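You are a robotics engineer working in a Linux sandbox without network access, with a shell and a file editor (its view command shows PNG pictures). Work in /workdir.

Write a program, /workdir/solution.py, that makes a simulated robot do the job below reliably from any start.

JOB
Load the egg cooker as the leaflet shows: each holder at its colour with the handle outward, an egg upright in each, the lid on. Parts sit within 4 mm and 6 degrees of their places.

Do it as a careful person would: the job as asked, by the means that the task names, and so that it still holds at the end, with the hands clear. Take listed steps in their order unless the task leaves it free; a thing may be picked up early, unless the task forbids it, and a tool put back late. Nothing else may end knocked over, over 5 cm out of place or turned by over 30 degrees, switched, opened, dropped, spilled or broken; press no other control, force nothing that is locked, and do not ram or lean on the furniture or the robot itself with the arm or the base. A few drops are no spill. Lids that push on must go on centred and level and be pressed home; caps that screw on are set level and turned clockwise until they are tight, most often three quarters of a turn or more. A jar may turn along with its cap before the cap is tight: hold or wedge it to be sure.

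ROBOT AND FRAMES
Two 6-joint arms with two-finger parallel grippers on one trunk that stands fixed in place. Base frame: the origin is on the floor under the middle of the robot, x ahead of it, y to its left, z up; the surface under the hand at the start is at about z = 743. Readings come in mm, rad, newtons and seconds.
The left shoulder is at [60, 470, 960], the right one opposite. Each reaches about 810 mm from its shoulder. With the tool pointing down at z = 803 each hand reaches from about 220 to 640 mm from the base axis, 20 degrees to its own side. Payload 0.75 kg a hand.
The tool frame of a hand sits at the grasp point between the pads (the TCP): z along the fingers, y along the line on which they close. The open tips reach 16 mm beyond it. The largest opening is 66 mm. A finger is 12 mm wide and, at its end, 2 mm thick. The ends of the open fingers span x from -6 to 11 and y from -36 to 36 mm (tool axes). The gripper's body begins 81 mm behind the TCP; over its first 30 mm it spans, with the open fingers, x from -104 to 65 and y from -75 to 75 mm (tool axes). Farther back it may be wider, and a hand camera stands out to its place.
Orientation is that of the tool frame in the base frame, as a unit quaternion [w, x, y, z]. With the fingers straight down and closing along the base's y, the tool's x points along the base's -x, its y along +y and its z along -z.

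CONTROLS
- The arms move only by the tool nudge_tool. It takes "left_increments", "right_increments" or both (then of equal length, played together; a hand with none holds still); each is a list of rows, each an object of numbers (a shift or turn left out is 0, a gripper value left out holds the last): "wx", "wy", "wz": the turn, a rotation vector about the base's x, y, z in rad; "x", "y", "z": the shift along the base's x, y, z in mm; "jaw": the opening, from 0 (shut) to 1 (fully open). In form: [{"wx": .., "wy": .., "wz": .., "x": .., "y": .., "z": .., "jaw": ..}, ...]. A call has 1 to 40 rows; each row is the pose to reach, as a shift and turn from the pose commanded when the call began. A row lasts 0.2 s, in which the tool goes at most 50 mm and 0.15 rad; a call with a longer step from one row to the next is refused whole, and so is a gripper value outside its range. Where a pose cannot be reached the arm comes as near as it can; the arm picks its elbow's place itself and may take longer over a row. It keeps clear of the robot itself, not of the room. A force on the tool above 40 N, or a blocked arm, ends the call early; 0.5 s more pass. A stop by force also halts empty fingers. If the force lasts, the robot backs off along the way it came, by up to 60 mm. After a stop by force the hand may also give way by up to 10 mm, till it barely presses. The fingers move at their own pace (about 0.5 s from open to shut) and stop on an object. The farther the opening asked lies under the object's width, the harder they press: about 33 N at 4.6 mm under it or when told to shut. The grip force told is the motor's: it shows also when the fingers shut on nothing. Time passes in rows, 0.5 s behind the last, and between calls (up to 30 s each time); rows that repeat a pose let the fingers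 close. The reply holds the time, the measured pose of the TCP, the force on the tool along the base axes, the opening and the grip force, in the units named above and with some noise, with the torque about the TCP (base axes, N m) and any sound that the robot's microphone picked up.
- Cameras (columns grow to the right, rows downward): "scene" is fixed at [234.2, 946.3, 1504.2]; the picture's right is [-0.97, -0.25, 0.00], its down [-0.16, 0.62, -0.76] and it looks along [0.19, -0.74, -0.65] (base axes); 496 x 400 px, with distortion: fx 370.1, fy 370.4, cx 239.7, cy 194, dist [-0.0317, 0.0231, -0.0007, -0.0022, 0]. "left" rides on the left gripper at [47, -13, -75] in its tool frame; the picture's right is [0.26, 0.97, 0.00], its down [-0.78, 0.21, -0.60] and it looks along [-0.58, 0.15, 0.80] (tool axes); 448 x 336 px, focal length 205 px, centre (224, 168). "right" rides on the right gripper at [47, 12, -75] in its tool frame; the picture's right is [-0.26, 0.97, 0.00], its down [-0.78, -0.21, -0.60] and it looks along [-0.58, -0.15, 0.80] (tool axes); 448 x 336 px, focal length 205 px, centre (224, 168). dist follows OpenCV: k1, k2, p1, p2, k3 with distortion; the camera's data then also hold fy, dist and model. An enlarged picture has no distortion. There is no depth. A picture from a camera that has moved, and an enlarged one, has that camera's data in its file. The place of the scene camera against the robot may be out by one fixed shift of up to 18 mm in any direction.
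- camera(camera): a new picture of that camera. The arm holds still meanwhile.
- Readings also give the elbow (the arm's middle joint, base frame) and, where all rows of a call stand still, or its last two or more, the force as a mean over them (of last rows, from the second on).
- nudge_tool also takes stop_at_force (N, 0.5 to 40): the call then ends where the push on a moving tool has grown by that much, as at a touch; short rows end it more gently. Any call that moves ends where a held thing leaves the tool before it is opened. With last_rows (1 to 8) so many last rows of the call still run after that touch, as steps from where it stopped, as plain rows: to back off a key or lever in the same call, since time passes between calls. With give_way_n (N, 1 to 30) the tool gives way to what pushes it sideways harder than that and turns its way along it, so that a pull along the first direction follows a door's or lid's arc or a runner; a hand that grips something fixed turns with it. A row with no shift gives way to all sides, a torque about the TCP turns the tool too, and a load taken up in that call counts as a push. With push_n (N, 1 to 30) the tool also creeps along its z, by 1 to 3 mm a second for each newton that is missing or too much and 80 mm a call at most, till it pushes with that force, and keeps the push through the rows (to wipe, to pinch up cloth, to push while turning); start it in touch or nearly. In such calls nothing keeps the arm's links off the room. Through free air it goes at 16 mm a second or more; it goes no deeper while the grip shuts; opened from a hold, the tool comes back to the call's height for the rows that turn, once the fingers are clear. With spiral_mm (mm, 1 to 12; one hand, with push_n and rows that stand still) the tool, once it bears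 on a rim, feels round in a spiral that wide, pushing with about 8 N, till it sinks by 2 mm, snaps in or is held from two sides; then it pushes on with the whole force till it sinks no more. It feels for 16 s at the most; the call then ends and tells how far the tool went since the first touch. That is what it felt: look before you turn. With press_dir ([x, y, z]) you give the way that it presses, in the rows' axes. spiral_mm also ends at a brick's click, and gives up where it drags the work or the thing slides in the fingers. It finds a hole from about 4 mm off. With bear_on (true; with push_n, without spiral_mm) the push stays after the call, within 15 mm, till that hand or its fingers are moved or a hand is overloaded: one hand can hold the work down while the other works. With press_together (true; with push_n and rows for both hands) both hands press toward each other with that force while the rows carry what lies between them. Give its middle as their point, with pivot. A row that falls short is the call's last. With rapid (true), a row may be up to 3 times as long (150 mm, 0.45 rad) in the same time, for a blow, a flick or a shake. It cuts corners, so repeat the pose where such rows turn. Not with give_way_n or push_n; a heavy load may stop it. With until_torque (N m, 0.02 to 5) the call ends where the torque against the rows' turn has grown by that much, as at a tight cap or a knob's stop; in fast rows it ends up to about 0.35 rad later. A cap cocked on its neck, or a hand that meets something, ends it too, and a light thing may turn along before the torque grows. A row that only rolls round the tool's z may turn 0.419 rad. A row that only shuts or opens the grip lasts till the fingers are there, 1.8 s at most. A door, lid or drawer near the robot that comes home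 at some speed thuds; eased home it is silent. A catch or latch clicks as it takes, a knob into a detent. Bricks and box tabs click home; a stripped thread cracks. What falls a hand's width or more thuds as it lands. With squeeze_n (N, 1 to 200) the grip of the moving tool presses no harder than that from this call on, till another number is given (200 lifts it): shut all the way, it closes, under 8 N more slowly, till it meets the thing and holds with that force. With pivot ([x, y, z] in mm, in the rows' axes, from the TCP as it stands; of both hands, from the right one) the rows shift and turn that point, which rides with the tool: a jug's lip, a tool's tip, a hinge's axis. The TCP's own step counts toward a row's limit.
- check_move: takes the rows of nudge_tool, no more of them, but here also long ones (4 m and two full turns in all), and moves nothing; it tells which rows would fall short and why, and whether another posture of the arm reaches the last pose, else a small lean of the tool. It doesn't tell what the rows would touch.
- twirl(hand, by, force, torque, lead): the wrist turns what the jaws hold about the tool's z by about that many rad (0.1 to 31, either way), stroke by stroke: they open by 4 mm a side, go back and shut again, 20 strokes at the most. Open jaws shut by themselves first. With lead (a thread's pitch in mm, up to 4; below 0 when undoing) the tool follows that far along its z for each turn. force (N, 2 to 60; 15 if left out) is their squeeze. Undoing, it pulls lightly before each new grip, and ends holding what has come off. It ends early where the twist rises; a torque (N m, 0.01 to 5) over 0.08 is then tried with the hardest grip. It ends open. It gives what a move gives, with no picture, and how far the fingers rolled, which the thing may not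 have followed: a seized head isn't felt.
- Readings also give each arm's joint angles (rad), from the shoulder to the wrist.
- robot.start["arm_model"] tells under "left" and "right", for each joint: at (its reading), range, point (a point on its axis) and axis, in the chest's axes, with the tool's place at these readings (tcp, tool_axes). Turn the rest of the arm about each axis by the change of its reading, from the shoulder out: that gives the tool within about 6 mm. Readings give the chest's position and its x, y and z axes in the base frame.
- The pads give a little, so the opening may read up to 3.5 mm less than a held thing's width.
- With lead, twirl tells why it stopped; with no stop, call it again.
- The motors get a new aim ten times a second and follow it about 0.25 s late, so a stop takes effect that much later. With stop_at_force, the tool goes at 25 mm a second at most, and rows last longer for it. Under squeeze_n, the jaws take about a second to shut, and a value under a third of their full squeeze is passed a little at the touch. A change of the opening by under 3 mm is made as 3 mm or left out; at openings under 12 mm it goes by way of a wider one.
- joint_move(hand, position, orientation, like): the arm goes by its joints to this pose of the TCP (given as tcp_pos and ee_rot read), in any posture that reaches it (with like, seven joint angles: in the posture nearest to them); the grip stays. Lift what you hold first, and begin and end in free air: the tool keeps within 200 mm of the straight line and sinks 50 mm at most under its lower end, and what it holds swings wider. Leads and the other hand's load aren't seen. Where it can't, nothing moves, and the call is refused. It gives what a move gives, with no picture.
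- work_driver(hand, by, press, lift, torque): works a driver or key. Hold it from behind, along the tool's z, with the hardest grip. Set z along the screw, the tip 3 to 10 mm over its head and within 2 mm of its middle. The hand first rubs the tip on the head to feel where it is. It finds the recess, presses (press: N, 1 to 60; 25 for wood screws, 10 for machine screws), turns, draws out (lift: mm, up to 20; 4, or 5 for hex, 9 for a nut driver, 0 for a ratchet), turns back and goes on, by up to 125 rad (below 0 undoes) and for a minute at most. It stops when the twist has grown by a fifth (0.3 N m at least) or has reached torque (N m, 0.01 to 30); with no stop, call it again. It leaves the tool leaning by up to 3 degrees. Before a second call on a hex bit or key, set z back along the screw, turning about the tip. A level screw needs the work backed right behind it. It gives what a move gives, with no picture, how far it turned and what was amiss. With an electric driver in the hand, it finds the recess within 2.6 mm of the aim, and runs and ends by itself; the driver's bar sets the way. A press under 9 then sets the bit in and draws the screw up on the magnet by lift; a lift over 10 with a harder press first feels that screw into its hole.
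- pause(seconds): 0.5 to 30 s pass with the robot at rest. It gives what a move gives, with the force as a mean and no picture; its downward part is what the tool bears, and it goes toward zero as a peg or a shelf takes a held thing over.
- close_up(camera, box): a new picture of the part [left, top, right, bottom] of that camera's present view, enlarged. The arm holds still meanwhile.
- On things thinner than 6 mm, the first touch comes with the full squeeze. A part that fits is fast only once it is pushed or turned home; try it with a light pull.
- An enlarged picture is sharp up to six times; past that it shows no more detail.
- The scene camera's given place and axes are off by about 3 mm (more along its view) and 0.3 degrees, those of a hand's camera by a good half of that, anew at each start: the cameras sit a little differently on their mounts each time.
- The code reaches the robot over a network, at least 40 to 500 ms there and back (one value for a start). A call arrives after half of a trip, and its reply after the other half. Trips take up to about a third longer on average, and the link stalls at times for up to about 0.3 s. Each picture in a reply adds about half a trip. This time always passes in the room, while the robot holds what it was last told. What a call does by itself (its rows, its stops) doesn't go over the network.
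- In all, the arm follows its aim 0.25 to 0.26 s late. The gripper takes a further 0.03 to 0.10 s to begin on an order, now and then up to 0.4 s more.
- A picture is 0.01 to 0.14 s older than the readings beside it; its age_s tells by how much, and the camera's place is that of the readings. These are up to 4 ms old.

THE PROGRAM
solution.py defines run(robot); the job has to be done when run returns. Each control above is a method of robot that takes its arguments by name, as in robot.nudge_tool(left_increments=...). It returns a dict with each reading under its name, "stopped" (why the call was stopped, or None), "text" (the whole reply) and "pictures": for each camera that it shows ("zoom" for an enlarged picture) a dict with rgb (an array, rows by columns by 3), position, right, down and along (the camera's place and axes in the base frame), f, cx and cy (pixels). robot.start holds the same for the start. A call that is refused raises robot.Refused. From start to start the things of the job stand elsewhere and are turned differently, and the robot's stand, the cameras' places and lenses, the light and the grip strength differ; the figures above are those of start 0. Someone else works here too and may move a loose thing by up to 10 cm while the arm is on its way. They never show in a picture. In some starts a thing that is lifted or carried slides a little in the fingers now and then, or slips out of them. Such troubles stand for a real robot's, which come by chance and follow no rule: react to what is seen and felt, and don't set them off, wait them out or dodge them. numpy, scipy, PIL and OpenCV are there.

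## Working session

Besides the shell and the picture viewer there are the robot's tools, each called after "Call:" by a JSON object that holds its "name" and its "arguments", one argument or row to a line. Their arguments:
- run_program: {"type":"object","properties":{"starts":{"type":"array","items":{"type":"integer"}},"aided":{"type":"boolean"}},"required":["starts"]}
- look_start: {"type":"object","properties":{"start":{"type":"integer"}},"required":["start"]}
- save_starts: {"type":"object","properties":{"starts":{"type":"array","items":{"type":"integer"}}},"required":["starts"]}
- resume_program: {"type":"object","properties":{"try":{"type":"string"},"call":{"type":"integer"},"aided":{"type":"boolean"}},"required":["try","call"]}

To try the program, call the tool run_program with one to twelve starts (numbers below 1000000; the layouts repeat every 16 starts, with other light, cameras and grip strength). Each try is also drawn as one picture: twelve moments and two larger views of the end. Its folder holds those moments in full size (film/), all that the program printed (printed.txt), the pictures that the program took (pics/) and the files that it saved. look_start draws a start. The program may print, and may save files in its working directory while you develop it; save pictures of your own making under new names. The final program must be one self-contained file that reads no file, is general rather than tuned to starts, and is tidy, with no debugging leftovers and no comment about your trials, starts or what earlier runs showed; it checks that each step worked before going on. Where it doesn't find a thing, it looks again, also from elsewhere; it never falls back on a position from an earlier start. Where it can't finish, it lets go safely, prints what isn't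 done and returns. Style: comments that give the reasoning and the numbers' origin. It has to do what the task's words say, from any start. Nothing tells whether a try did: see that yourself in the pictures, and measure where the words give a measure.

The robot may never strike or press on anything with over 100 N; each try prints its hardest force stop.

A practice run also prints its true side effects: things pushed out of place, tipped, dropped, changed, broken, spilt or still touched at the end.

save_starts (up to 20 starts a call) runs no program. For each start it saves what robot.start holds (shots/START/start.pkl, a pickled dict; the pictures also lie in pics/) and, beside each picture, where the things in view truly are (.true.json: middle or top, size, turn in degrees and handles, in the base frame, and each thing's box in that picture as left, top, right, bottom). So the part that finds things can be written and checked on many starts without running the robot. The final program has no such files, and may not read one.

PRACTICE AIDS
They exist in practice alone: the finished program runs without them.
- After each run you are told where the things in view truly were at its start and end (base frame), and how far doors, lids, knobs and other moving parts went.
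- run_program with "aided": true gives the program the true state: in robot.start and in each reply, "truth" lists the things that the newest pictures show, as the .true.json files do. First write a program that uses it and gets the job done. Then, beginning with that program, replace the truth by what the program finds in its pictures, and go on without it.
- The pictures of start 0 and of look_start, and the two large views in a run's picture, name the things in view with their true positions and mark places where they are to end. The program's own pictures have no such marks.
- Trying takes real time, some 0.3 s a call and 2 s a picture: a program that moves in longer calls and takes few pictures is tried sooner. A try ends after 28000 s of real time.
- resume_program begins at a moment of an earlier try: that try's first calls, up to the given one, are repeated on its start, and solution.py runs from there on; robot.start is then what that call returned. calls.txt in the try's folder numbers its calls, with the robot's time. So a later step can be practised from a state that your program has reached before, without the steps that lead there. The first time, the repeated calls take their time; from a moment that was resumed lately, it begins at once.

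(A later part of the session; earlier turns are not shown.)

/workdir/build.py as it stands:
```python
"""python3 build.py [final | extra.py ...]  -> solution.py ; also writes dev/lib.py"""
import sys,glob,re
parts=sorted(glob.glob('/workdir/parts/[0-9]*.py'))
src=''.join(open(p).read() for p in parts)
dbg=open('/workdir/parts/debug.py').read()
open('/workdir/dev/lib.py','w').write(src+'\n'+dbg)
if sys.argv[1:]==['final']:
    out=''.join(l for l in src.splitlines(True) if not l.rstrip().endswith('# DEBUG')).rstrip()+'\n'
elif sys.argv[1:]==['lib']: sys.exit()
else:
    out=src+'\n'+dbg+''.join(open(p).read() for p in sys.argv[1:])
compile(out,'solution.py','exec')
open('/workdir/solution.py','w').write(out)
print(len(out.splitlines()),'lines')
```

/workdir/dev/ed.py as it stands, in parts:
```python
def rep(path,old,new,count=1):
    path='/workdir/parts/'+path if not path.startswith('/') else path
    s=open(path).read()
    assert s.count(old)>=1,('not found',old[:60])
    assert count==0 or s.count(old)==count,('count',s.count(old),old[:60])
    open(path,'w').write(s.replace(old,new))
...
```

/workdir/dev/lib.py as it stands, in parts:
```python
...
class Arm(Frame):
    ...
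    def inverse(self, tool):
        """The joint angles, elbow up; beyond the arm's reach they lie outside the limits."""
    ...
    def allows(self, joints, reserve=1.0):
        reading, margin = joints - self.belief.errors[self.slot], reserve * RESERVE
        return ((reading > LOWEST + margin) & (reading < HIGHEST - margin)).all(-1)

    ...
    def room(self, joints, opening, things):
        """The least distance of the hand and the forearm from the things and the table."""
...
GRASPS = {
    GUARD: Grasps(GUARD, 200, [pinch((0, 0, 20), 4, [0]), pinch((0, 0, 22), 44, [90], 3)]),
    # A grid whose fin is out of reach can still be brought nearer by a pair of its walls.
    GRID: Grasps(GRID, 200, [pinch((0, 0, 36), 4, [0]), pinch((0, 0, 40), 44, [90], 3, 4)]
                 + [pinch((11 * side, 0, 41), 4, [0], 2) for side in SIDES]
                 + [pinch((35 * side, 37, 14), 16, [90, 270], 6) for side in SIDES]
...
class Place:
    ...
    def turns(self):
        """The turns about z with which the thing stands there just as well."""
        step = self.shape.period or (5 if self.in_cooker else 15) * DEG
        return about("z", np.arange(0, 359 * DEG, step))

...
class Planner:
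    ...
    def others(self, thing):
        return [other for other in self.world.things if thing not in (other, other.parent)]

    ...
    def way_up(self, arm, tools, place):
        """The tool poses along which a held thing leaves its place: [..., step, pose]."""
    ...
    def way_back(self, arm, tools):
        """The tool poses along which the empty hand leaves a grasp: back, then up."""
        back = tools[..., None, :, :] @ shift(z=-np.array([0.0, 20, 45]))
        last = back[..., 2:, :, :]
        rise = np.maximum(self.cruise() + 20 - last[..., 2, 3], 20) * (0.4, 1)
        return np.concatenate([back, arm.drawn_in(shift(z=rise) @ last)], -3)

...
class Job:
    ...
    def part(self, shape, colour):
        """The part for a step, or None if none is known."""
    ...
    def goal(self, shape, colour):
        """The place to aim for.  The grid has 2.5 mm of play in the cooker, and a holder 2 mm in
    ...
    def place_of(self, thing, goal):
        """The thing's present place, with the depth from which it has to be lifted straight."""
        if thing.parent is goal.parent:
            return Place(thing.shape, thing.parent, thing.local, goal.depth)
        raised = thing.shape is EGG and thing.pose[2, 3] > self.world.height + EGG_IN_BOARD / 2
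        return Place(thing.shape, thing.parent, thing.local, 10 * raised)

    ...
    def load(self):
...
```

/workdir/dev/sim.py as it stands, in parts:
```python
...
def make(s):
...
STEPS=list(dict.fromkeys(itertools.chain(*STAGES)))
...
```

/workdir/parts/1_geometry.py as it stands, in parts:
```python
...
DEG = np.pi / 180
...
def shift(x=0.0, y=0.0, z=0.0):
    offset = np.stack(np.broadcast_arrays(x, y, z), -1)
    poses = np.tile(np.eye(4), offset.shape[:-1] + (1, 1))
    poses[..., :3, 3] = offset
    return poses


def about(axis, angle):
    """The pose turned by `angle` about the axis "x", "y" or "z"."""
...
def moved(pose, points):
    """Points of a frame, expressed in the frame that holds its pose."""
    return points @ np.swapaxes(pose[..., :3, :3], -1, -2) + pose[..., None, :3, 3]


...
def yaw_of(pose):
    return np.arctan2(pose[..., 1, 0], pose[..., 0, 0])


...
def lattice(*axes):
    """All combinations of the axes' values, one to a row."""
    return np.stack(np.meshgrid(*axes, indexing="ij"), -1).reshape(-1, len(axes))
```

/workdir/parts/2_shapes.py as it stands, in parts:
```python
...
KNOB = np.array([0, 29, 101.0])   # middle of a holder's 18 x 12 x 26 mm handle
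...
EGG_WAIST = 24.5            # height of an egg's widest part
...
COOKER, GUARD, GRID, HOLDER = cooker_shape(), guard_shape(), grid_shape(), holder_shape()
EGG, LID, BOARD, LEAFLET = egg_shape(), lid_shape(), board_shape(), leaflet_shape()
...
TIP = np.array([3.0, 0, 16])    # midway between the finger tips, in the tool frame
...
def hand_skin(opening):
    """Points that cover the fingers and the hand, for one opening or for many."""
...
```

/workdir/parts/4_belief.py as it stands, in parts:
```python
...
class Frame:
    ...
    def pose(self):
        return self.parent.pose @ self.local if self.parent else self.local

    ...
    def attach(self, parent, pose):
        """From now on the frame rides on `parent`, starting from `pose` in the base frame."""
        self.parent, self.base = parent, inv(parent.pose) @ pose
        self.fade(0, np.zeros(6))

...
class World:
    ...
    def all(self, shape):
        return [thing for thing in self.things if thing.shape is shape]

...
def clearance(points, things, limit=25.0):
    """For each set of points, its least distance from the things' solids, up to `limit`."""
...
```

```bash
cd /workdir && cat parts/9_job* parts/debug.py; cat dev/sim.py dev/t_opt.py dev/ed.py
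```

```text
# ------------------------------------------------------------------------------------- the job

# A step is a kind of part and a colour.  The leaflet orders the stages, but not the steps within
# one.  Holders stay in the later stages because their neighbours and the eggs may nudge them.
HOLDERS, EGGS = ([(shape, colour) for colour in COLOURS] for shape in (HOLDER, EGG))
STAGES = [[(GUARD, None)], [(GRID, None)], HOLDERS[:3], HOLDERS, HOLDERS + EGGS, [(LID, None)]]
# The share of the tolerance beyond which a part is taken up, for each round over a stage.  The
# first rounds keep a quarter for the error of measuring; the later ones are for mishaps.
ROUNDS = (0.75, 0.75, 0.75, 1, 1, 1.25, 1.25, 1.25)


class Job:
    def __init__(self, robot):
        self.world = World()
        self.arms = [Arm(robot, self.world, side) for side in ("left", "right")]
        self.planner = Planner(self.world, self.arms)
        self.lookout = Lookout(robot, self.planner)
        self.cells = {}         # colour: the cell at its mark
        self.transfer = None    # the one that is under way

    @property
    def cooker(self):
        if not self.world.all(COOKER):
            raise Trouble("the cooker is not found")
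        return self.world.all(COOKER)[0]

    def prepare(self):
        """Swing the arms out of the view, high over all things, and find those."""
        for arm in self.arms:
            arm.take_over()
        for arm in self.arms:
            self.attempt(arm.follow, [np.r_[arm.joints[0], arm.parked[1:]], arm.parked], 35)
        self.attempt(self.lookout.survey)
        for _ in range(3):
            self.attempt(self.study_cooker)
            if self.cells:
                return self.attempt(self.lookout.search)
        raise Trouble("it is not known which holder goes where")

    def study_cooker(self):
        """Read the marks, and learn each arm's errors, from five pictures by each hand."""
        votes = np.zeros((6, 6))
        for arm in self.arms[::-1]:
            for view in self.lookout.tour(self.cooker.pose[:3, 3] + (0, 0, RIM), 5, [arm]):
                self.lookout.take_in(view)
                votes += self.lookout.read_marks(view, self.cooker)
        pairs = linear_sum_assignment(votes, maximize=True)
        debug_say("cooker", self.cooker.pose[:3, 3], yaw_of(self.cooker.pose) / DEG, votes[pairs], pairs[1])  # DEBUG
        if np.count_nonzero(votes[pairs]) < 5:
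            raise Trouble("the marks on the rim cannot be read")
        self.cells = {COLOURS[colour]: CELLS[cell] for colour, cell in zip(*pairs)}

    def part(self, shape, colour):
        """The part for a step, or None if none is known."""
        parts = self.world.all(shape)
        if shape is HOLDER:
            parts = [part for part in parts if part.colour == colour]
        if shape is EGG:
            holder = self.part(HOLDER, colour)
            parts = [part for part in parts if part.parent in (self.world.table, holder)]
        # An egg that is in this holder already; or else the nearest, since it may bar the others.
        return min(parts, default=None, key=lambda part: (
            part.parent is self.world.table, part.tries,
            min(norm(part.middle - arm.shoulder) for arm in self.arms)))

    def loaded(self, shape, colour):
        """The step's part if it is in the cooker, or else None."""
        part = self.part(shape, colour)
        return part if part and part.in_cooker else None

    def seat(self, shape, colour):
        """The place that the leaflet shows for a part."""
        floor = FLOOR + GUARD_PLATE
        if shape is GUARD:      # its feet are set in, so the close fit begins at the plate
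            return Place(shape, self.cooker, shift(z=FLOOR), RIM - FLOOR - 8)
        if shape is GRID:
            return Place(shape, self.cooker, shift(z=floor), RIM - floor)
        if shape is LID:        # it passes between the handles
            return Place(shape, self.cooker, shift(z=RIM - LID_RIB), 48)
        if shape is HOLDER:
            x, side = self.cells[colour]
            outward = flat(x, side * ROW, floor, (side - 1) * np.pi / 2)
            return Place(shape, self.cooker, outward, GRID_WALL)
        if not self.loaded(HOLDER, colour):
            raise Trouble("the holder for this egg is not in the cooker")
        # An egg keeps away from the handle's stem for as long as it can.
        return Place(shape, self.loaded(HOLDER, colour), shift(z=EGG_IN_RING), 6, (0, -7, 0))

    def goal(self, shape, colour):
        """The place to aim for.  The grid has 2.5 mm of play in the cooker, and a holder 2 mm in
        the grid: it enters its cell in the middle and then uses most of that toward its seat."""
        place, grid = self.seat(shape, colour), self.loaded(GRID, None)
        if shape is HOLDER and grid:
            middle = flat(*grid.local[:2, 3], 0, wrapped(yaw_of(grid.local), np.pi)) @ place.local
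            toward = np.clip((place.local - middle)[:3, 3], -1.5, 1.5)
            place.local, place.mouth = shift(*toward) @ middle, self.cooker.pose[:3, :3] @ -toward
        return place

    def misfit(self, step):
        """How much of the tolerance of 4 mm and 6 degrees the step's part uses up."""
        part = self.loaded(*step)
        if not part:
            return np.inf
        error = self.seat(*step).error(part)
        return max(norm(error[:3]) / 4, norm(error[3:]) / 6)

    def place_of(self, thing, goal):
        """The thing's present place, with the depth from which it has to be lifted straight."""
        if thing.parent is goal.parent:
            return Place(thing.shape, thing.parent, thing.local, goal.depth)
        raised = thing.shape is EGG and thing.pose[2, 3] > self.world.height + EGG_IN_BOARD / 2
        return Place(thing.shape, thing.parent, thing.local, 10 * raised)

    def bring(self, step):
        """Bring a part to its place, by way of the table where one grasp does not serve."""
        thing, goal = self.part(*step), self.goal(*step)
        if not thing:
            raise Trouble(f"{self.describe(step)} is not found")
        thing.tries += 1
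        for _ in range(6):
            start = self.place_of(thing, goal)
            arm, grasp, turn, target = self.planner.first_leg(thing, start, goal)
            self.transfer = Transfer(self.lookout, arm, thing, start)
            self.transfer.grasp(grasp, turn)
            if target is goal and norm(goal.error(thing)[:3]) < 6:
                self.transfer.set_right(goal)
            else:
                self.transfer.lift()
                self.transfer.put(target)
            self.transfer = None
            debug_save(self)  # DEBUG
            if target is goal:
                debug_say("misfit", self.describe(step), round(self.misfit(step), 2), self.seat(*step).error(thing))  # DEBUG
                return
        raise Trouble(f"the {thing} gets no nearer to its place")

    def review(self, stage):
        """Measure anew, from three sides, how the parts of a stage sit."""
        for part in filter(None, (self.loaded(*step) for step in stage)):
            part.loosen(doubt(0, 0, 1, 0) if part.shape is EGG else doubt(1, 0, 0, 1),
                        shift(*part.middle))
        for view in self.lookout.tour(self.cooker.pose[:3, 3] + (0, 0, RIM), 3):
            self.lookout.take_in(view)
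        for step in stage:  # DEBUG
            debug_say("review", self.describe(step), round(self.misfit(step), 2), self.loaded(*step) and self.seat(*step).error(self.loaded(*step)))  # DEBUG

    def recover(self):
        """Free the hand, find out anew where things are, and look closely at the doubtful ones."""
        if self.transfer:
            self.transfer.abandon()
            self.transfer = None
        settled = [thing for thing in self.world.things
                   if not thing.tries or thing.parent is not self.world.table]
        self.lookout.survey()
        self.lookout.search()
        for spot in [thing.middle for thing in self.world.things if thing not in settled]:
            for view in self.lookout.tour(spot, 3):
                self.lookout.take_stock(view, spot)

    def attempt(self, action, *arguments):
        """Carry out an action, and recover if it meets with trouble."""
        for _ in range(5):
            try:
                return action(*arguments)
            except Trouble as trouble:
                print("Trouble:", trouble)
                debug_say("TROUBLE", trouble)  # DEBUG
                action, arguments = self.recover, ()
        raise Trouble("one trouble follows another")

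    def load(self):
        for stage in STAGES:
            if debug_skip(self, stage): continue  # DEBUG
            for allowed in ROUNDS:
                allowed /= 2 if stage[0][0] is GRID else 1     # the holders inherit its error
                amiss = [step for step in stage if self.misfit(step) > allowed]
                if not amiss:
                    break
                for step in amiss:
                    self.attempt(self.bring, step)
                self.attempt(self.review, stage)
            if max(map(self.misfit, stage)) > 2.5:
                raise Trouble("nothing more may go in while a part is out of its place")

    def describe(self, step):
        shape, cell = step
        return f"the {NAMES[shape]}" + (f" for the {colour} mark" if colour else "")

    def finish(self):
        """Leave the hands empty and clear, and tell what is not done."""
        try:
            if self.transfer:
                self.transfer.give_up()
            self.planner.park()
        except Trouble as trouble:
            print("Not parked:", trouble)
        steps = dict.fromkeys(itertools.chain(*STAGES))
        undone = [self.describe(step) for step in steps if self.misfit(step) > 1]
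        print("Not in place: " + ", ".join(undone) if undone else "The egg cooker is loaded.")
        debug_end(self)  # DEBUG


def run(robot):
    job = Job(robot)
    try:
        job.prepare()
        debug_save(job)  # DEBUG
        job.load()
    except Trouble as trouble:
        print("Giving up:", trouble)
    job.finish()
import pickle, time, os
np.set_printoptions(precision=1, suppress=True, linewidth=170)
DBG = dict(n=0, draw=True, cand=False, send=False, fit=True, dir='.')
def overlay(view, items, scale=2):
    im = np.clip(255 * (np.clip(view.image, 0, 255) / 255) ** 0.7, 0, 255).astype(np.uint8)[:, :, ::-1].copy()
    im[view.free == 0] = im[view.free == 0] // 2 + np.uint8([50, 0, 0])
    im = cv2.resize(im, None, fx=scale, fy=scale, interpolation=cv2.INTER_CUBIC)
    for shape, pose, blockers in items:
        edges = view.visible(shape, pose, blockers)
        if len(edges) < 2: continue
        t, n, f = view.nearest_edges(pose, edges, 3)
        px = view.pixels(moved(pose, edges[:, :3]))
        ok = f & (np.abs(((t - px) * n).sum(1)) < 1.2)
        for p, k in zip(px, ok):
            cv2.circle(im, tuple(int(a) for a in np.round(((p + .5) * scale - .5) * 16)), 18 if scale > 1 else 12, (0, 255, 0) if k else (0, 0, 255), -1, cv2.LINE_AA, 4)
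    return im
def debug_fit(view, thing, pose, blockers, quality, hits, step, surprise):
    import sys
    f = sys._getframe(3)
    main = f.f_code.co_name != 'take_in'
    if not main and not DBG.get('all'): return
    DBG['n'] += 1
    if DBG['fit']:
        log(f"   fit#{DBG['n']} {view.camera.name} {thing}: q={quality:.2f} hits={hits} step={step[:3]} {step[3:] / DEG} s={surprise:.0f}")
    if thing.shape is EGG and DBG.get('eggs') and view.image.shape[1] < 600:
        pickle.dump(dict(image=cv2.imencode('.png', np.uint8(view.image.round()))[1], free=cv2.imencode('.png', view.free)[1], focal=view.focal, centre=view.centre, cam=view.camera.pose, name=view.camera.name, pose=pose,
                         prior=thing.pose, held=type(thing.parent.parent).__name__ == 'Arm', blockers=[(NAMES[s], p) for s, p in blockers]), open(f"egg{DBG['n']:03d}.pkl", 'wb'))
    if DBG['draw']:
        im = overlay(view, [(thing.shape, pose, blockers)], 2 if view.image.shape[1] < 600 else 1)
        if view.image.shape[1] >= 600:
            c = view.pixels(moved(pose, thing.shape.corners)); lo = np.maximum(c.min(0) - 40, 0).astype(int); hi = (c.max(0) + 40).astype(int)
            im = im[lo[1]:max(hi[1], lo[1] + 5), lo[0]:max(hi[0], lo[0] + 5)]
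        if im.size: cv2.imwrite(f"{DBG['dir']}/fit{DBG['n']:03d}.jpg", im, [cv2.IMWRITE_JPEG_QUALITY, 85])
def debug_plan(self, thing, taking, leaving, costs, places, target, arm, grasp):
    G = GRASPS[thing.shape]; P = G.poses[grasp]
    debug_say("plan", thing, "take", taking.min(1), "leave", leaving[0].min(1), "->", self.arms[arm].side, round(costs.min(), 1), places[target].pose[:2, 3] if target else "goal",
              "lean/roll", np.arcsin(P[2, :2]) / DEG, "w", G.widths[grasp], "tips", moved(P, TIP)[0], len(places))
def debug_cand(view, shape, pose, quality, hits, needed):
    if DBG['cand']:
        w = view.camera.pose @ pose
        print(f"      cand {NAMES[shape]} {w[:3, 3]} yaw {yaw_of(w) / DEG:.0f} q={quality:.2f} hits={hits}/{needed:.0f}")
def debug_settle(arm, tool, miss):
    if DBG.get('settle'): print(f"      settle {miss.max():.1f} dq={1000 * (arm.inverse(tool) - arm.joints)}")
def debug_truth(arm, thing):
    if 'truth' not in arm.robot.start: return ''
    c = moved(thing.pose, thing.shape.corners).mean(0)
    t = arm.robot.camera(camera=arm.side).get('truth') or []
    t = [x for x in t if NAMES[thing.shape].split()[-1] == x['name'].split()[-1] and norm(np.array(x['centre']) - c) < 35]
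    return f"est {c} tilt {tilt_of(thing.pose) / DEG:.1f} truth " + str([(x['centre'], x['tilt'], x['yaw']) for x in t])
def debug_end(job):
    robot = job.lookout.scene.robot
    if 'truth' not in robot.start: return
    truth = robot.camera(camera='scene')['truth']
    rows = []
    for shape, colour in dict.fromkeys(itertools.chain(*STAGES)):
        if not job.loaded(shape, colour): continue
        cell = job.cells.get(colour)
        local = {GUARD: (0, 0, 47), GRID: (0, 0, 68), LID: (0, 0, 120)}.get(shape) or (cell[0], cell[1] * (44 if shape is HOLDER else 39), 99 if shape is HOLDER else 76)
        want = moved(job.cooker.pose, np.array([local], float))[0]
        c = [x for x in truth if x['name'].split()[-1] == NAMES[shape].split()[-1] and norm(np.array(x['centre']) - want) < 30]
        if c: rows.append((shape, np.array(c[0]['centre']) - want, c[0]['tilt']))
    if not rows: return
    off = np.median([r[1] for r in rows], 0)
    print('END offset', off, *[f"{NAMES[s].split()[-1]}:" + ','.join(f"{norm(e - off):.1f}/{t}" for k, e, t in rows if k is s) for s in (GUARD, GRID, HOLDER, EGG, LID)])
def debug_save(job):
    keep = [(o, o.robot) for o in [job.lookout.scene] + job.arms + [a.camera for a in job.arms]]
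    reps = [a.reply for a in job.arms]
    names = {id(v): k for k, v in globals().items() if isinstance(v, Shape) or (isinstance(v, type) and v.__module__ == Job.__module__)}
    def enc(o, memo):
        if isinstance(o, Shape): return ('shape', names[id(o)])
        if id(type(o)) in names:
            if id(o) not in memo:
                memo[id(o)] = None
                memo[id(o)] = (names[id(type(o))], {k: enc(v, memo) for k, v in o.__dict__.items() if k not in ('robot', 'reply')})
            return ('ref', id(o))
        if isinstance(o, (list, tuple)): return (type(o).__name__, [enc(x, memo) for x in o])
        if isinstance(o, Counter): return ('val', o)
        if isinstance(o, dict): return ('dict', [(enc(k, memo), enc(v, memo)) for k, v in o.items()])
        return ('val', o)
    memo = {}
    DBG['saved'] = DBG.get('saved', -1) + 1
    pickle.dump((enc(job, memo), memo), open(f"job{DBG['saved']:02d}.pkl", 'wb'))
    log('saved', DBG['saved'], 't =', max(r['time'] for r in reps))
def debug_skip(job, stage):
    later = STAGES[STAGES.index(stage) + 1:]
    return any(job.loaded(*s) for l in later for s in l if s not in stage)
def debug_load(path, robot=None):
    root, memo = pickle.load(open(path, 'rb')) if isinstance(path, str) else pickle.loads(path)
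    objs = {k: object.__new__(globals()[v[0]]) for k, v in memo.items()}
    def dec(e):
        k, v = e
        return (globals()[v] if k == 'shape' else objs[v] if k == 'ref' else [dec(x) for x in v] if k == 'list' else tuple(dec(x) for x in v) if k == 'tuple'
                else {dec(a): dec(b) for a, b in v} if k == 'dict' else v)
    for k, (n, d) in memo.items():
        objs[k].__dict__.update({a: dec(b) for a, b in d.items()}); objs[k].robot = robot
    job = dec(root)
    if robot:
        for a in job.arms: a.read(robot.start)
    return job
def log(*a):
    if DBG.get('screen'): print(*a)
    else:
        with open('log.txt', 'a') as f: print(*a, file=f)
def debug_say(*a):
    log(f"[{DBG.get('t', 0):.0f}]", *a)
def debug_send(arm, commands, opening, options):
    r = arm.reply; DBG['t'] = r['time']
    odd = [l for l in r['text'].split('\n') if 'reach' in l or 'stopped' in l or 'sound' in l or 'heard' in l]
    if DBG['send'] or odd:
        log(f"      send {arm.side} t={r['time']} rows={len(commands)} tcp={arm.tool.pose[:3, 3]} F={r[arm.side + '_wrist_force']} w={arm.opening} g={r[arm.side + '_finger_force']}", odd or '')


from lib import *
import lib,json,sys,time
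from layouts import layout
DBG.update(draw=False,screen=True,fit=False); lib.debug_say=lambda *a:None
K=pickle.load(open('/workdir/dev/cookers.pkl','rb'))
K[3]['cooker']=flat(518,64,K[3]['z'],-82*DEG)
class R: pass
last={}
def dp(self, thing, taking, leaving, costs, places, target, arm, grasp): last.update(cost=costs.min(),take=taking.min(),leave=leaving[0].min(),n=len(places))
lib.debug_plan=dp
def make(s):
    r=R();r.start=pickle.load(open(f'/workdir/shots/{s}/start.pkl','rb'));job=Job(r);w=job.world;z=K[s]['z']
    w.table.base=shift(z=z)
    for a in job.arms: a.reading=a.parked.copy()
    c=K[s]['cooker'];c=flat(*c[:2,3],z,yaw_of(c));l=K[s].get('leaflet',c@shift(80,200));l=flat(*l[:2,3],z,yaw_of(l))
    w.things+=[Thing(COOKER,w.table,c),Thing(LEAFLET,w.table,l)]
    for t in layout(s):
        shape=[k for k,n in NAMES.items() if n.split()[-1]==t['name'].split()[-1]][0]
        if shape is LEAFLET: continue
        p=flat(*t['centre'][:2],z,t['yaw']*DEG)
        if shape is HOLDER: p=p@shift(y=-5)
        if shape is EGG and t['centre'][2]>z+31: p=shift(z=6)@p
        th=Thing(shape,w.table,p);w.things.append(th)
        if shape is HOLDER: th.votes[t['name'].split()[0]]=1
    job.cells=dict(zip(COLOURS,[(x,side) for side in (1,-1) for x in COLUMNS]))
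    return job
def bring(job,step,thing=None):
    thing=thing or job.part(*step);goal=job.goal(*step);out=''
    for _ in range(6):
        t=time.time()
        try: arm,g,turn,target=job.planner.first_leg(thing,job.place_of(thing,goal),goal)
        except Trouble: out+='NOWAY';break
        out+=f"{arm.side[0].upper()}{last['take']:.0f}" + (f"[{time.time()-t:.0f}s]" if time.time()-t>15 else '')
        thing.attach(target.parent,target.pose)
        if target is goal: out+=f">{last['leave']:.0f}";break
    thing.attach(goal.parent,goal.pose)
    return out
STEPS=list(dict.fromkeys(itertools.chain(*STAGES)))
if __name__=='__main__':
    for s in map(int,sys.argv[1:]):
        job=make(s);print(s,*[bring(job,st) for st in STEPS],flush=True)
DBG.update(settle=False, eggs=False)
def rep(path,old,new,count=1):
    path='/workdir/parts/'+path if not path.startswith('/') else path
    s=open(path).read()
    assert s.count(old)>=1,('not found',old[:60])
    assert count==0 or s.count(old)==count,('count',s.count(old),old[:60])
    open(path,'w').write(s.replace(old,new))
def between(path,start,end,new):
    """replace from `start` up to (not including) `end`"""
    path='/workdir/parts/'+path if not path.startswith('/') else path
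    s=open(path).read();assert s.count(start)==1,(s.count(start),start)
    i=s.index(start);j=s.index(end,i+1) if end else len(s)
    open(path,'w').write(s[:i]+new+s[j:])
```

```bash
cd /workdir && export OMP_NUM_THREADS=1 && cat > /tmp/e.py <<'EOF'
import sys; sys.path.insert(0,'/workdir/dev')
from ed import *
rep('9_job.py',"shape, cell = step\n        return f","shape, colour = step\n        return f")
EOF
python3 /tmp/e.py && python3 build.py lib && python3 -m pyflakes dev/lib.py 2>&1 | head; python3 -c "import pylint" ; cat dev/layouts.py; python3 - <<'EOF'
import pickle,numpy as np
K=pickle.load(open('/workdir/dev/cookers.pkl','rb'))
for s,k in sorted(K.items()):
    c=k.get('cooker'); l=k.get('leaflet')
    print(s,k['z'], None if c is None else (np.round(c[:2,3]),round(np.degrees(np.arctan2(c[1,0],c[0,0])))), None if l is None else (np.round(l[:2,3]),round(np.degrees(np.arctan2(l[1,0],l[0,0])))))
EOF
```

```text
python3.13: No module named pyflakes
import json,glob
def layout(s):
    seen=[]
    for f in sorted(glob.glob(f'/workdir/shots/{s}/pics/*.true.json')):
        for t in json.load(open(f))['things']:
            if not any(t['centre']==u['centre'] for u in seen): seen.append(t)
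    return seen
if __name__=='__main__':
  for s in range(16):
    L=layout(s)
    print(s, '; '.join(f"{t['name'].replace(' egg holder','').split()[-1][:6]} {t['centre'][0]:.0f},{t['centre'][1]:.0f}/{t['yaw']:.0f}" for t in sorted(L,key=lambda t:t['name']) if t['name']!='brown egg'), '| eggs',[(round(t['centre'][0]),round(t['centre'][1])) for t in L if t['name']=='brown egg'])
0 743.0 (array([485.,  84.]), -87) (array([739., 111.]), -88)
1 731.0 (array([488., 129.]), -77) (array([750.,  74.]), -81)
2 744.0 (array([565., 145.]), -92) (array([729.,  41.]), -86)
3 738.0 (array([526.,  67.]), -82) (array([693., -66.]), -79)
4 743.0 None None
5 744.0 (array([523., 161.]), -92) (array([757.,  14.]), -85)
6 731.0 (array([506., 125.]), -84) (array([692., -21.]), -76)
7 746.0 (array([598., 153.]), -93) (array([828.,  83.]), -96)
8 737.0 None (array([700., 102.]), -81)
9 735.0 (array([466., 220.]), -77) (array([685., 278.]), -76)
10 736.0 (array([562., 101.]), -103) (array([720., -82.]), -102)
11 746.0 (array([561., 117.]), -93) None
12 745.0 (array([559., 158.]), -94) (array([733.,  20.]), -80)
13 737.0 None None
14 740.0 (array([540.,  53.]), -91) (array([725., -39.]), -99)
15 744.0 (array([527.,  78.]), -90) (array([773.,  12.]), -96)
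23 744.0 (array([542., 205.]), -93) (array([776., 137.]), -96)Traceback (most recent call last):
  File "<string>", line 1, in <module>
    import pylint
ModuleNotFoundError: No module named 'pylint'
```

```bash
cd /workdir && export OMP_NUM_THREADS=1 && python3 dev/layouts.py; ls shots; ls runs | tail -30
```

```text
0 black 364,-203/152; blue 464,-261/-83; lid 667,592/-176; guard 271,272/39; green 552,-212/117; grid 564,351/69; red 641,-173/75; white 590,-53/-50; yellow 338,41/-119 | eggs [(503, -405), (533, -464), (562, -375), (592, -434), (774, -271), (700, -253)]
1 black 327,-150/52; blue 461,-259/-79; lid 314,619/-9; guard 301,368/134; green 527,-121/105; grid 568,422/104; red 676,-178/98; white 600,-62/-101; yellow 412,-63/84 | eggs [(593, -279), (605, -344), (657, -266), (599, -434), (722, -253), (735, -318)]
2 black 474,-136/-48; blue 426,-223/-109; lid 741,623/7; guard 362,441/1; green 621,-104/97; grid 782,425/-94; red 611,-190/75; white 494,-35/-95; yellow 397,9/114 | eggs [(520, -278), (515, -343), (586, -282), (581, -348), (773, -265), (778, -331)]
3 black 479,-151/-163; blue 352,-182/152; lid 593,563/13; guard 311,236/-110; green 621,-183/77; grid 552,350/-111; red 637,-292/96; white 626,-94/-170; yellow 371,-92/-179 | eggs [(582, -388), (412, -437), (647, -375), (660, -439), (712, -362), (725, -426)]
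4 black 389,-190/78; blue 506,-233/120; lid 454,615/30; board 604,-339/-82; guard 458,383/16; green 521,-107/-54; grid 691,413/-70; red 629,-208/98; white 626,-65/-84; yellow 391,-81/145 | eggs [(534, -316), (643, -453), (599, -306), (609, -372), (665, -297), (783, -377)]
5 black 350,42/-58; blue 459,-187/5; lid 676,653/-5; guard 394,415/84; green 616,-109/-19; grid 784,405/21; red 563,-200/80; white 616,-24/88; yellow 385,-75/104 | eggs [(369, -207), (444, -275), (627, -308), (644, -372), (690, -291), (708, -354)]
6 black 399,-98/-96; blue 450,-252/-92; lid 408,620/0; guard 458,400/-114; green 585,-119/94; grid 747,425/-158; red 595,-194/101; white 617,-37/124; yellow 364,39/-138 | eggs [(547, -299), (470, -420), (613, -291), (631, -436), (678, -284), (774, -363)]
7 black 547,-119/-117; blue 400,-134/173; lid 571,667/51; guard 427,406/128; green 566,-24/85; grid 809,417/-91; red 658,-187/68; white 749,3/-74; yellow 459,-51/20 | eggs [(569, -268), (522, -435), (635, -271), (591, -424), (701, -275), (779, -264)]
8 black 417,-100/-96; blue 327,-136/71; lid 517,665/-6; board 582,-255/-92; guard 408,433/0; green 463,5/61; grid 718,465/-81; red 581,-133/87; white 571,0/-59; yellow 365,98/-80 | eggs [(426, -305), (515, -285), (584, -222), (469, -403), (649, -224), (647, -290)]
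9 black 315,-14/-149; blue 538,-113/-84; lid 443,723/99; guard 308,450/-97; green 530,-35/128; grid 521,484/110; red 670,38/-57; white 581,59/-77; yellow 326,115/30 | eggs [(520, -238), (545, -299), (581, -213), (606, -274), (730, -152), (667, -249)]
10 black 420,-143/-114; blue 310,-189/-106; lid 711,528/138; board 583,-381/-102; guard 505,334/4; green 626,-166/89; grid 749,289/77; red 581,-246/91; white 600,-76/-89; yellow 408,-34/-146 | eggs [(383, -343), (337, -400), (590, -349), (577, -414), (655, -363), (641, -427)]
11 black 457,-111/-69; blue 374,-197/170; lid 608,601/-169; guard 405,359/-120; green 631,-122/94; grid 729,399/-170; red 588,-230/99; white 624,-45/-90; yellow 349,77/-68 | eggs [(590, -338), (496, -311), (656, -338), (656, -404), (722, -338), (722, -404)]
12 black 302,-30/-29; blue 509,-176/-94; lid 551,649/-177; guard 525,432/159; green 531,-104/74; grid 745,417/-90; red 589,-203/73; white 556,-28/-91; yellow 315,135/2 | eggs [(514, -304), (485, -364), (573, -333), (544, -392), (753, -293), (604, -421)]
13 black 417,-130/-96; blue 450,-276/1; lid 590,638/158; guard 400,402/-16; green 626,-179/81; grid 769,363/-129; red 568,-255/89; white 590,-77/115; yellow 332,-19/-2 | eggs [(284, -343), (317, -424), (597, -341), (559, -490), (663, -351), (653, -416)]
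14 black 471,-280/-129; blue 378,-326/-149; lid 560,519/-99; board 583,-409/-91; guard 364,284/-70; green 622,-204/-16; grid 762,314/-92; red 618,-294/-62; white 523,-156/-100; yellow 422,-129/-32 | eggs [(518, -374), (516, -440), (584, -376), (556, -554), (650, -377), (648, -443)]
15 black 488,-146/84; blue 348,-166/-147; lid 536,576/-11; board 533,-417/-91; guard 325,354/-129; green 637,-149/106; grid 659,376/-88; red 609,-266/116; white 675,-41/60; yellow 305,-33/113 | eggs [(468, -382), (466, -448), (534, -384), (532, -450), (600, -385), (711, -322)]
0
1
10
1007
103
11
12
13
14
15
16
17
18
19
2
20
21
22
23
24
25
26
27
28
29
3
30
31
34
37
38
39
4
5
500007
55
6
7
71
8
87
9
012_start1
013_start1
014_start1
015_start1
016_start1
017_start1
018_start1
019_start1
020_start1
021_start1
022_start0
022_start2
022_start3
022_start4
022_start5
022_start6
022_start7
022_start8
023_start4
025_start8
026_start2
027_start0
027_start10
027_start11
027_start15
027_start3
027_start5
027_start6
027_start9
028_start5
```

View /workdir/start0/pics/000_scene.png

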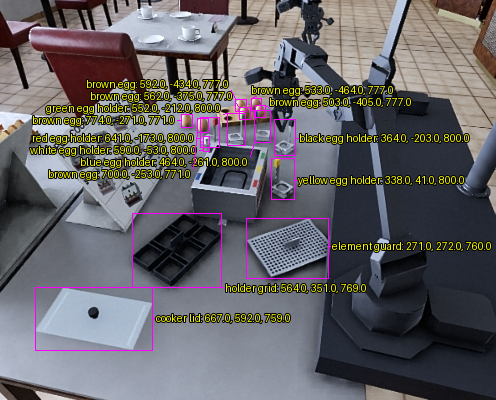

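```bash
cd /workdir/dev && export OMP_NUM_THREADS=1 && cat > why.py <<'EOF'
from sim import *
def why(job,thing,place,top=8):
    pl=job.planner;G=GRASPS[thing.shape]
    for arm in job.arms:
        tools=place.pose@place.turns()[:,None]@G.poses
        ok0=arm.allows(arm.inverse(tools),0); ok1=arm.allows(arm.inverse(tools),1)
        back=pl.way_back(arm,tools);up=pl.way_up(arm,tools,place)
        okb=arm.allows(arm.inverse(back)).all(2);oku=arm.allows(arm.inverse(up)).all(2)
        print(arm.side,'n',ok0.size,'reach0',ok0.sum(),'reach1',ok1.sum(),'back',okb.sum(),'up',oku.sum(),'both',(okb&oku).sum())
        rows=[]
        for t,g in zip(*np.nonzero(ok0)):
            j=arm.inverse(np.concatenate([back[t,g],up[t,g,1::2]]))
            if len(rows)>400: break
            r=arm.room(j,G.widths[g]+place.gap,pl.others(thing))
            who=[(str(o),round(float(arm.room(j,G.widths[g]+place.gap,[o]).min()),1)) for o in pl.others(thing) if norm(o.middle-thing.middle)<350]
            P=G.poses[g]
            rows.append((r.min(),f"t{t} w{G.widths[g]} z={tools[t,g,:3,2].round(2).tolist()} ok={int(ok1[t,g])}{int(okb[t,g])}{int(oku[t,g])} room {r} {[w for w in who if w[1]<8]} j={j[0].round(2).tolist()}"))
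        for r in sorted(rows,reverse=True)[:top]: print('   ',r[1])
if __name__=='__main__':
  for s in map(int,sys.argv[1:]):
    job=make(s);th=job.part(HOLDER,'white');print(s,th.pose[:3,3],yaw_of(th.pose)/DEG,'knob',moved(th.pose,KNOB))
    why(job,th,job.place_of(th,job.goal(HOLDER,'white')))
EOF
python3 why.py 15 23 7
```

```text
15 [679.3 -43.5 744. ] 59.99999999999999 knob [[654.2 -29.  845. ]]
left n 108 reach0 6 reach1 0 back 0 up 0 both 0
    t0 w18 z=[0.75, -0.43, -0.5] ok=000 room [-4.3 -2.1  4.3 14.7 25.   2.1 25.  25. ] [('cooker', -4.3)] j=[-0.75, 1.21, 0.56, 0.54, 0.39, -0.62]
    t0 w18 z=[0.79, -0.46, -0.41] ok=000 room [-7.1 -4.2  0.  12.5 25.  -0.  25.  25. ] [('cooker', -7.1)] j=[-0.76, 1.17, 0.7, 1.05, 0.25, -1.13]
    t0 w18 z=[0.82, -0.48, -0.31] ok=000 room [-8.  -7.4 -2.4 10.3 25.  -3.3 20.3 25. ] [('cooker', -8.0)] j=[-0.76, 1.17, 0.78, 1.83, 0.23, -1.91]
    t0 w18 z=[0.79, -0.46, -0.41] ok=000 room [-9.1 -6.1 -8.1 -8.1 -0.9 -3.4 22.9 25. ] [('cooker', -9.1)] j=[-0.76, 1.17, 0.73, 1.13, 0.24, 1.93]
    t0 w18 z=[0.75, -0.43, -0.5] ok=000 room [-9.2 -3.4 -6.7 -1.3  4.9 -1.2 21.7 25. ] [('cooker', -9.2)] j=[-0.75, 1.2, 0.6, 0.59, 0.36, 2.47]
    t0 w18 z=[0.82, -0.48, -0.31] ok=000 room [-11.2  -9.   -9.3  -9.3  -9.3  -7.8  25.   25. ] [('cooker', -11.2)] j=[-0.76, 1.17, 0.8, 1.89, 0.24, 1.16]
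right n 108 reach0 12 reach1 11 back 9 up 11 both 9
    t0 w12 z=[0.37, 0.64, -0.67] ok=000 room [-1.   4.2 16.4 23.4 25.   5.5 25.  25. ] [('cooker', -1.0), ('green holder', 5.9)] j=[0.53, 1.19, 0.48, 0.54, 0.78, -0.76]
    t0 w12 z=[0.37, 0.64, -0.67] ok=111 room [-1.8  3.  16.4 23.7 25.   1.8 25.  25. ] [('cooker', -1.6), ('green holder', -1.8)] j=[0.53, 1.16, 0.55, 0.57, 0.75, 2.34]
    t0 w12 z=[0.4, 0.7, -0.59] ok=111 room [-3.1 -2.7 13.4 21.2 25.   3.2 25.  25. ] [('cooker', -3.1), ('green holder', -2.7)] j=[0.52, 1.11, 0.7, 0.78, 0.61, -1.01]
    t0 w12 z=[0.43, 0.75, -0.5] ok=111 room [-3.3  1.2 13.1 22.  25.  -3.3  3.9 25. ] [('cooker', -2.2), ('green holder', -3.3)] j=[0.51, 1.07, 0.85, 1.13, 0.51, 1.78]
    t0 w12 z=[0.4, 0.7, -0.59] ok=111 room [-2.9  0.6 14.4 22.9 25.  -3.3 12.5 25. ] [('cooker', -1.8), ('green holder', -3.3)] j=[0.52, 1.1, 0.74, 0.81, 0.6, 2.09]
    t0 w12 z=[0.48, 0.82, -0.31] ok=111 room [-3.6 -3.7  1.3  3.1  7.7 -2.6  4.8 25. ] [('cooker', -3.6), ('green holder', -3.7)] j=[0.49, 1.08, 0.96, 1.76, 0.53, -1.97]
    t0 w12 z=[0.46, 0.79, -0.41] ok=111 room [-4.4 -1.3  5.3 17.9 25.  -2.7 -1.4 25. ] [('cooker', -4.4), ('green holder', -2.7)] j=[0.5, 1.07, 0.92, 1.47, 0.5, 1.44]
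    t0 w12 z=[0.46, 0.79, -0.41] ok=111 room [-2.8 -2.9  2.1  5.8 15.  -4.4 15.3 25. ] [('cooker', -2.8), ('green holder', -4.4)] j=[0.5, 1.07, 0.91, 1.44, 0.5, -1.66]
23 [697.2  53.6 744. ] -74.0 knob [[725.1  61.6 845. ]]
left n 108 reach0 0 reach1 0 back 0 up 0 both 0
right n 108 reach0 0 reach1 0 back 0 up 0 both 0
7 [744.2   1.6 746. ] -74.0 knob [[772.1   9.6 847. ]]
left n 108 reach0 0 reach1 0 back 0 up 0 both 0
right n 108 reach0 0 reach1 0 back 0 up 0 both 0
```

```bash
cd /workdir/dev && export OMP_NUM_THREADS=1 && cat > corner.py <<'EOF'
from sim import *
def setup(s,upto):
    job=make(s)
    for st in STEPS:
        if st==upto: break
        th=job.part(*st);g=job.goal(*st);th.attach(g.parent,g.pose)
    return job
def best(job,step,beyond,rise,gap,reserve,rolls=np.arange(-30,31,3),side=0,eggs=True):
    th=job.part(*step);place=job.goal(*step);pl=job.planner
    az,lean,roll=lattice(np.arange(0,360,5),np.arange(-45,46,3),rolls).T*DEG
    tools=place.pose@shift(z=EGG_WAIST+rise)@about('z',az)@about('x',roll)@about('y',np.pi+lean)@shift(side,0,beyond)@shift(*-TIP)
    out=[]
    others=[o for o in pl.others(th) if norm(o.middle-place.pose[:3,3])<200 and (eggs or o.shape is not EGG)]
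    for arm in job.arms:
        j=arm.inverse(tools);ok=arm.allows(j,reserve)&arm.allows(arm.inverse(shift(z=16)@tools),reserve)
        if not ok.any(): out.append('-');continue
        idx=np.flatnonzero(ok)
        r=np.concatenate([arm.room(j[p],43+gap,others) for p in np.array_split(idx,1+len(idx)//2000)])
        k=idx[r.argmax()]
        sk=hand_skin(43+gap);d=clearance(moved(tools[k],sk)[:,None],others);o=np.argsort(d)[:3]
        out.append(f"{arm.side[0]} room {r.max():.1f} az {az[k]/DEG:.0f} lean {lean[k]/DEG:.0f} roll {roll[k]/DEG:.0f} j={j[k][1:3].round(2).tolist()} pts {[(sk[i].round().tolist(),round(float(d[i]),1)) for i in o[:2]]}")
    return out
if __name__=='__main__':
  for s in map(int,sys.argv[1:]):
    step=(EGG,'green');job=setup(s,step);print(s,job.goal(*step).pose[:3,3])
    for a in [(5,0,6,1),(1,0,6,1),(-3,0,6,1),(-3,0,6,0.3),(-3,0,4,1),(1,5,6,1),(1,10,6,1),(-3,5,6,1)]:
        print(' ',a,*best(job,step,*a),sep='\n      ',flush=True)
EOF
(timeout 550 python3 corner.py 14 > /tmp/c14.txt &) ; timeout 550 python3 corner.py 7 > /tmp/c7.txt; sleep 20; cat /tmp/c14.txt /tmp/c7.txt
```

```text
14 [499.3 -15.8 787.5]
 
      (5, 0, 6, 1)
      l room -1.0 az 230 lean -18 roll -21 j=[1.08, 0.66] pts [([5.0, 29.0, 10.0], -1.0), ([10.0, 25.0, 10.0], -0.9)]
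      r room -4.2 az 10 lean -30 roll 6 j=[1.11, 0.6] pts [([26.0, -50.0, -45.0], -4.2), ([17.0, 28.0, -27.0], -3.3)]
 
      (1, 0, 6, 1)
      l room -0.1 az 255 lean -12 roll -15 j=[1.08, 0.59] pts [([9.0, -30.0, -55.0], -0.1), ([9.0, 24.0, 16.0], 0.5)]
      r room -3.0 az 10 lean -24 roll 3 j=[1.11, 0.57] pts [([-4.0, 38.0, -14.0], -3.0), ([5.0, 41.0, -20.0], -2.9)]
 
      (-3, 0, 6, 1)
      l room 0.6 az 255 lean -12 roll -21 j=[1.01, 0.75] pts [([17.0, -28.0, -27.0], 0.6), ([9.0, 26.0, 16.0], 0.8)]
      r room -1.6 az 5 lean -24 roll 6 j=[1.12, 0.54] pts [([16.0, 41.0, -20.0], -1.6), ([5.0, 38.0, -14.0], -1.4)]
 
      (-3, 0, 6, 0.3)
      l room 0.6 az 255 lean -12 roll -21 j=[1.01, 0.75] pts [([17.0, -28.0, -27.0], 0.6), ([9.0, 26.0, 16.0], 0.8)]
      r room -1.0 az 10 lean -27 roll 6 j=[1.14, 0.51] pts [([16.0, 27.0, -20.0], -1.0), ([-3.0, 24.0, 16.0], -0.9)]
 
      (-3, 0, 4, 1)
      l room 0.6 az 255 lean -12 roll -18 j=[1.04, 0.69] pts [([21.0, -30.0, -66.0], 0.6), ([9.0, -29.0, -55.0], 0.7)]
      r room -1.3 az 10 lean -24 roll 3 j=[1.1, 0.57] pts [([5.0, 40.0, -20.0], -1.3), ([-4.0, 37.0, -14.0], -1.1)]
 
      (1, 5, 6, 1)
      l room 0.9 az 255 lean -12 roll -18 j=[1.04, 0.67] pts [([9.0, -30.0, -55.0], 0.9), ([20.0, -28.0, -35.0], 1.1)]
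      r room -1.3 az 10 lean -30 roll 6 j=[1.1, 0.61] pts [([20.0, -28.0, -35.0], -1.3), ([17.0, 28.0, -27.0], -1.1)]
 
      (1, 10, 6, 1)
      l room 1.6 az 110 lean -18 roll 30 j=[1.13, 0.56] pts [([-21.0, -30.0, -66.0], 1.6), ([-21.0, -47.0, -35.0], 1.8)]
      r room -0.9 az 10 lean -30 roll 6 j=[1.09, 0.6] pts [([-7.0, 25.0, 4.0], -0.9), ([0.0, 25.0, 10.0], -0.8)]
 
      (-3, 5, 6, 1)
      l room 1.3 az 110 lean -18 roll 30 j=[1.12, 0.58] pts [([-27.0, -30.0, -55.0], 1.3), ([9.0, -26.0, 16.0], 1.6)]
      r room -0.6 az 5 lean -30 roll 9 j=[1.09, 0.62] pts [([16.0, 27.0, -20.0], -0.6), ([1.0, 24.0, 16.0], -0.6)]
7 [554.7  85.1 793.5]
 
      (5, 0, 6, 1)
      l room -0.1 az 270 lean -3 roll -15 j=[1.07, 0.59] pts [([-3.0, 24.0, 16.0], -0.1), ([1.0, 24.0, 16.0], 0.1)]
      r room -8.1 az 290 lean -36 roll 30 j=[1.18, 0.57] pts [([16.0, -27.0, -20.0], -8.1), ([5.0, -27.0, -20.0], -8.1)]
 
      (1, 0, 6, 1)
      l room 0.8 az 270 lean -3 roll -15 j=[1.06, 0.6] pts [([21.0, 51.0, -66.0], 0.8), ([9.0, 26.0, 16.0], 0.9)]
      r room -7.6 az 110 lean 36 roll -30 j=[1.13, 0.67] pts [([14.0, 36.0, -8.0], -7.6), ([5.0, 36.0, -8.0], -7.6)]
 
      (-3, 0, 6, 1)
      l room 0.9 az 75 lean 6 roll 15 j=[1.03, 0.67] pts [([-24.0, 29.0, -45.0], 0.9), ([-21.0, 28.0, -35.0], 1.2)]
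      r room -7.7 az 290 lean -42 roll 21 j=[1.13, 0.65] pts [([-5.0, -27.0, -20.0], -7.7), ([15.0, -27.0, -14.0], -7.6)]
 
      (-3, 0, 6, 0.3)
      l room 1.0 az 70 lean 6 roll 15 j=[1.06, 0.6] pts [([-24.0, 29.0, -45.0], 1.0), ([-9.0, 30.0, -55.0], 1.1)]
      r room -7.7 az 290 lean -42 roll 21 j=[1.13, 0.65] pts [([-5.0, -27.0, -20.0], -7.7), ([15.0, -27.0, -14.0], -7.6)]
 
      (-3, 0, 4, 1)
      l room 1.1 az 75 lean 6 roll 9 j=[1.07, 0.56] pts [([14.0, 35.0, -8.0], 1.1), ([15.0, 37.0, -14.0], 1.4)]
      r room -7.6 az 290 lean -42 roll 24 j=[1.11, 0.71] pts [([16.0, -26.0, -20.0], -7.6), ([5.0, -26.0, -20.0], -7.5)]
 
      (1, 5, 6, 1)
      l room 0.9 az 255 lean -12 roll -18 j=[0.93, 0.88] pts [([9.0, -30.0, -55.0], 0.9), ([20.0, -28.0, -35.0], 1.1)]
      r room -7.6 az 110 lean 36 roll -30 j=[1.12, 0.67] pts [([14.0, 36.0, -8.0], -7.6), ([5.0, 36.0, -8.0], -7.6)]
 
      (1, 10, 6, 1)
      l room 2.5 az 105 lean -15 roll 30 j=[1.09, 0.6] pts [([-27.0, -30.0, -55.0], 2.5), ([-21.0, -47.0, -35.0], 2.7)]
      r room -7.6 az 110 lean 36 roll -30 j=[1.11, 0.67] pts [([14.0, 36.0, -8.0], -7.6), ([5.0, 36.0, -8.0], -7.6)]
 
      (-3, 5, 6, 1)
      l room 1.3 az 110 lean -18 roll 30 j=[1.09, 0.63] pts [([-27.0, -30.0, -55.0], 1.3), ([9.0, -26.0, 16.0], 1.6)]
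      r room -7.5 az 290 lean -45 roll 21 j=[1.1, 0.72] pts [([-5.0, -27.0, -20.0], -7.5), ([5.0, -27.0, -20.0], -7.4)]
```

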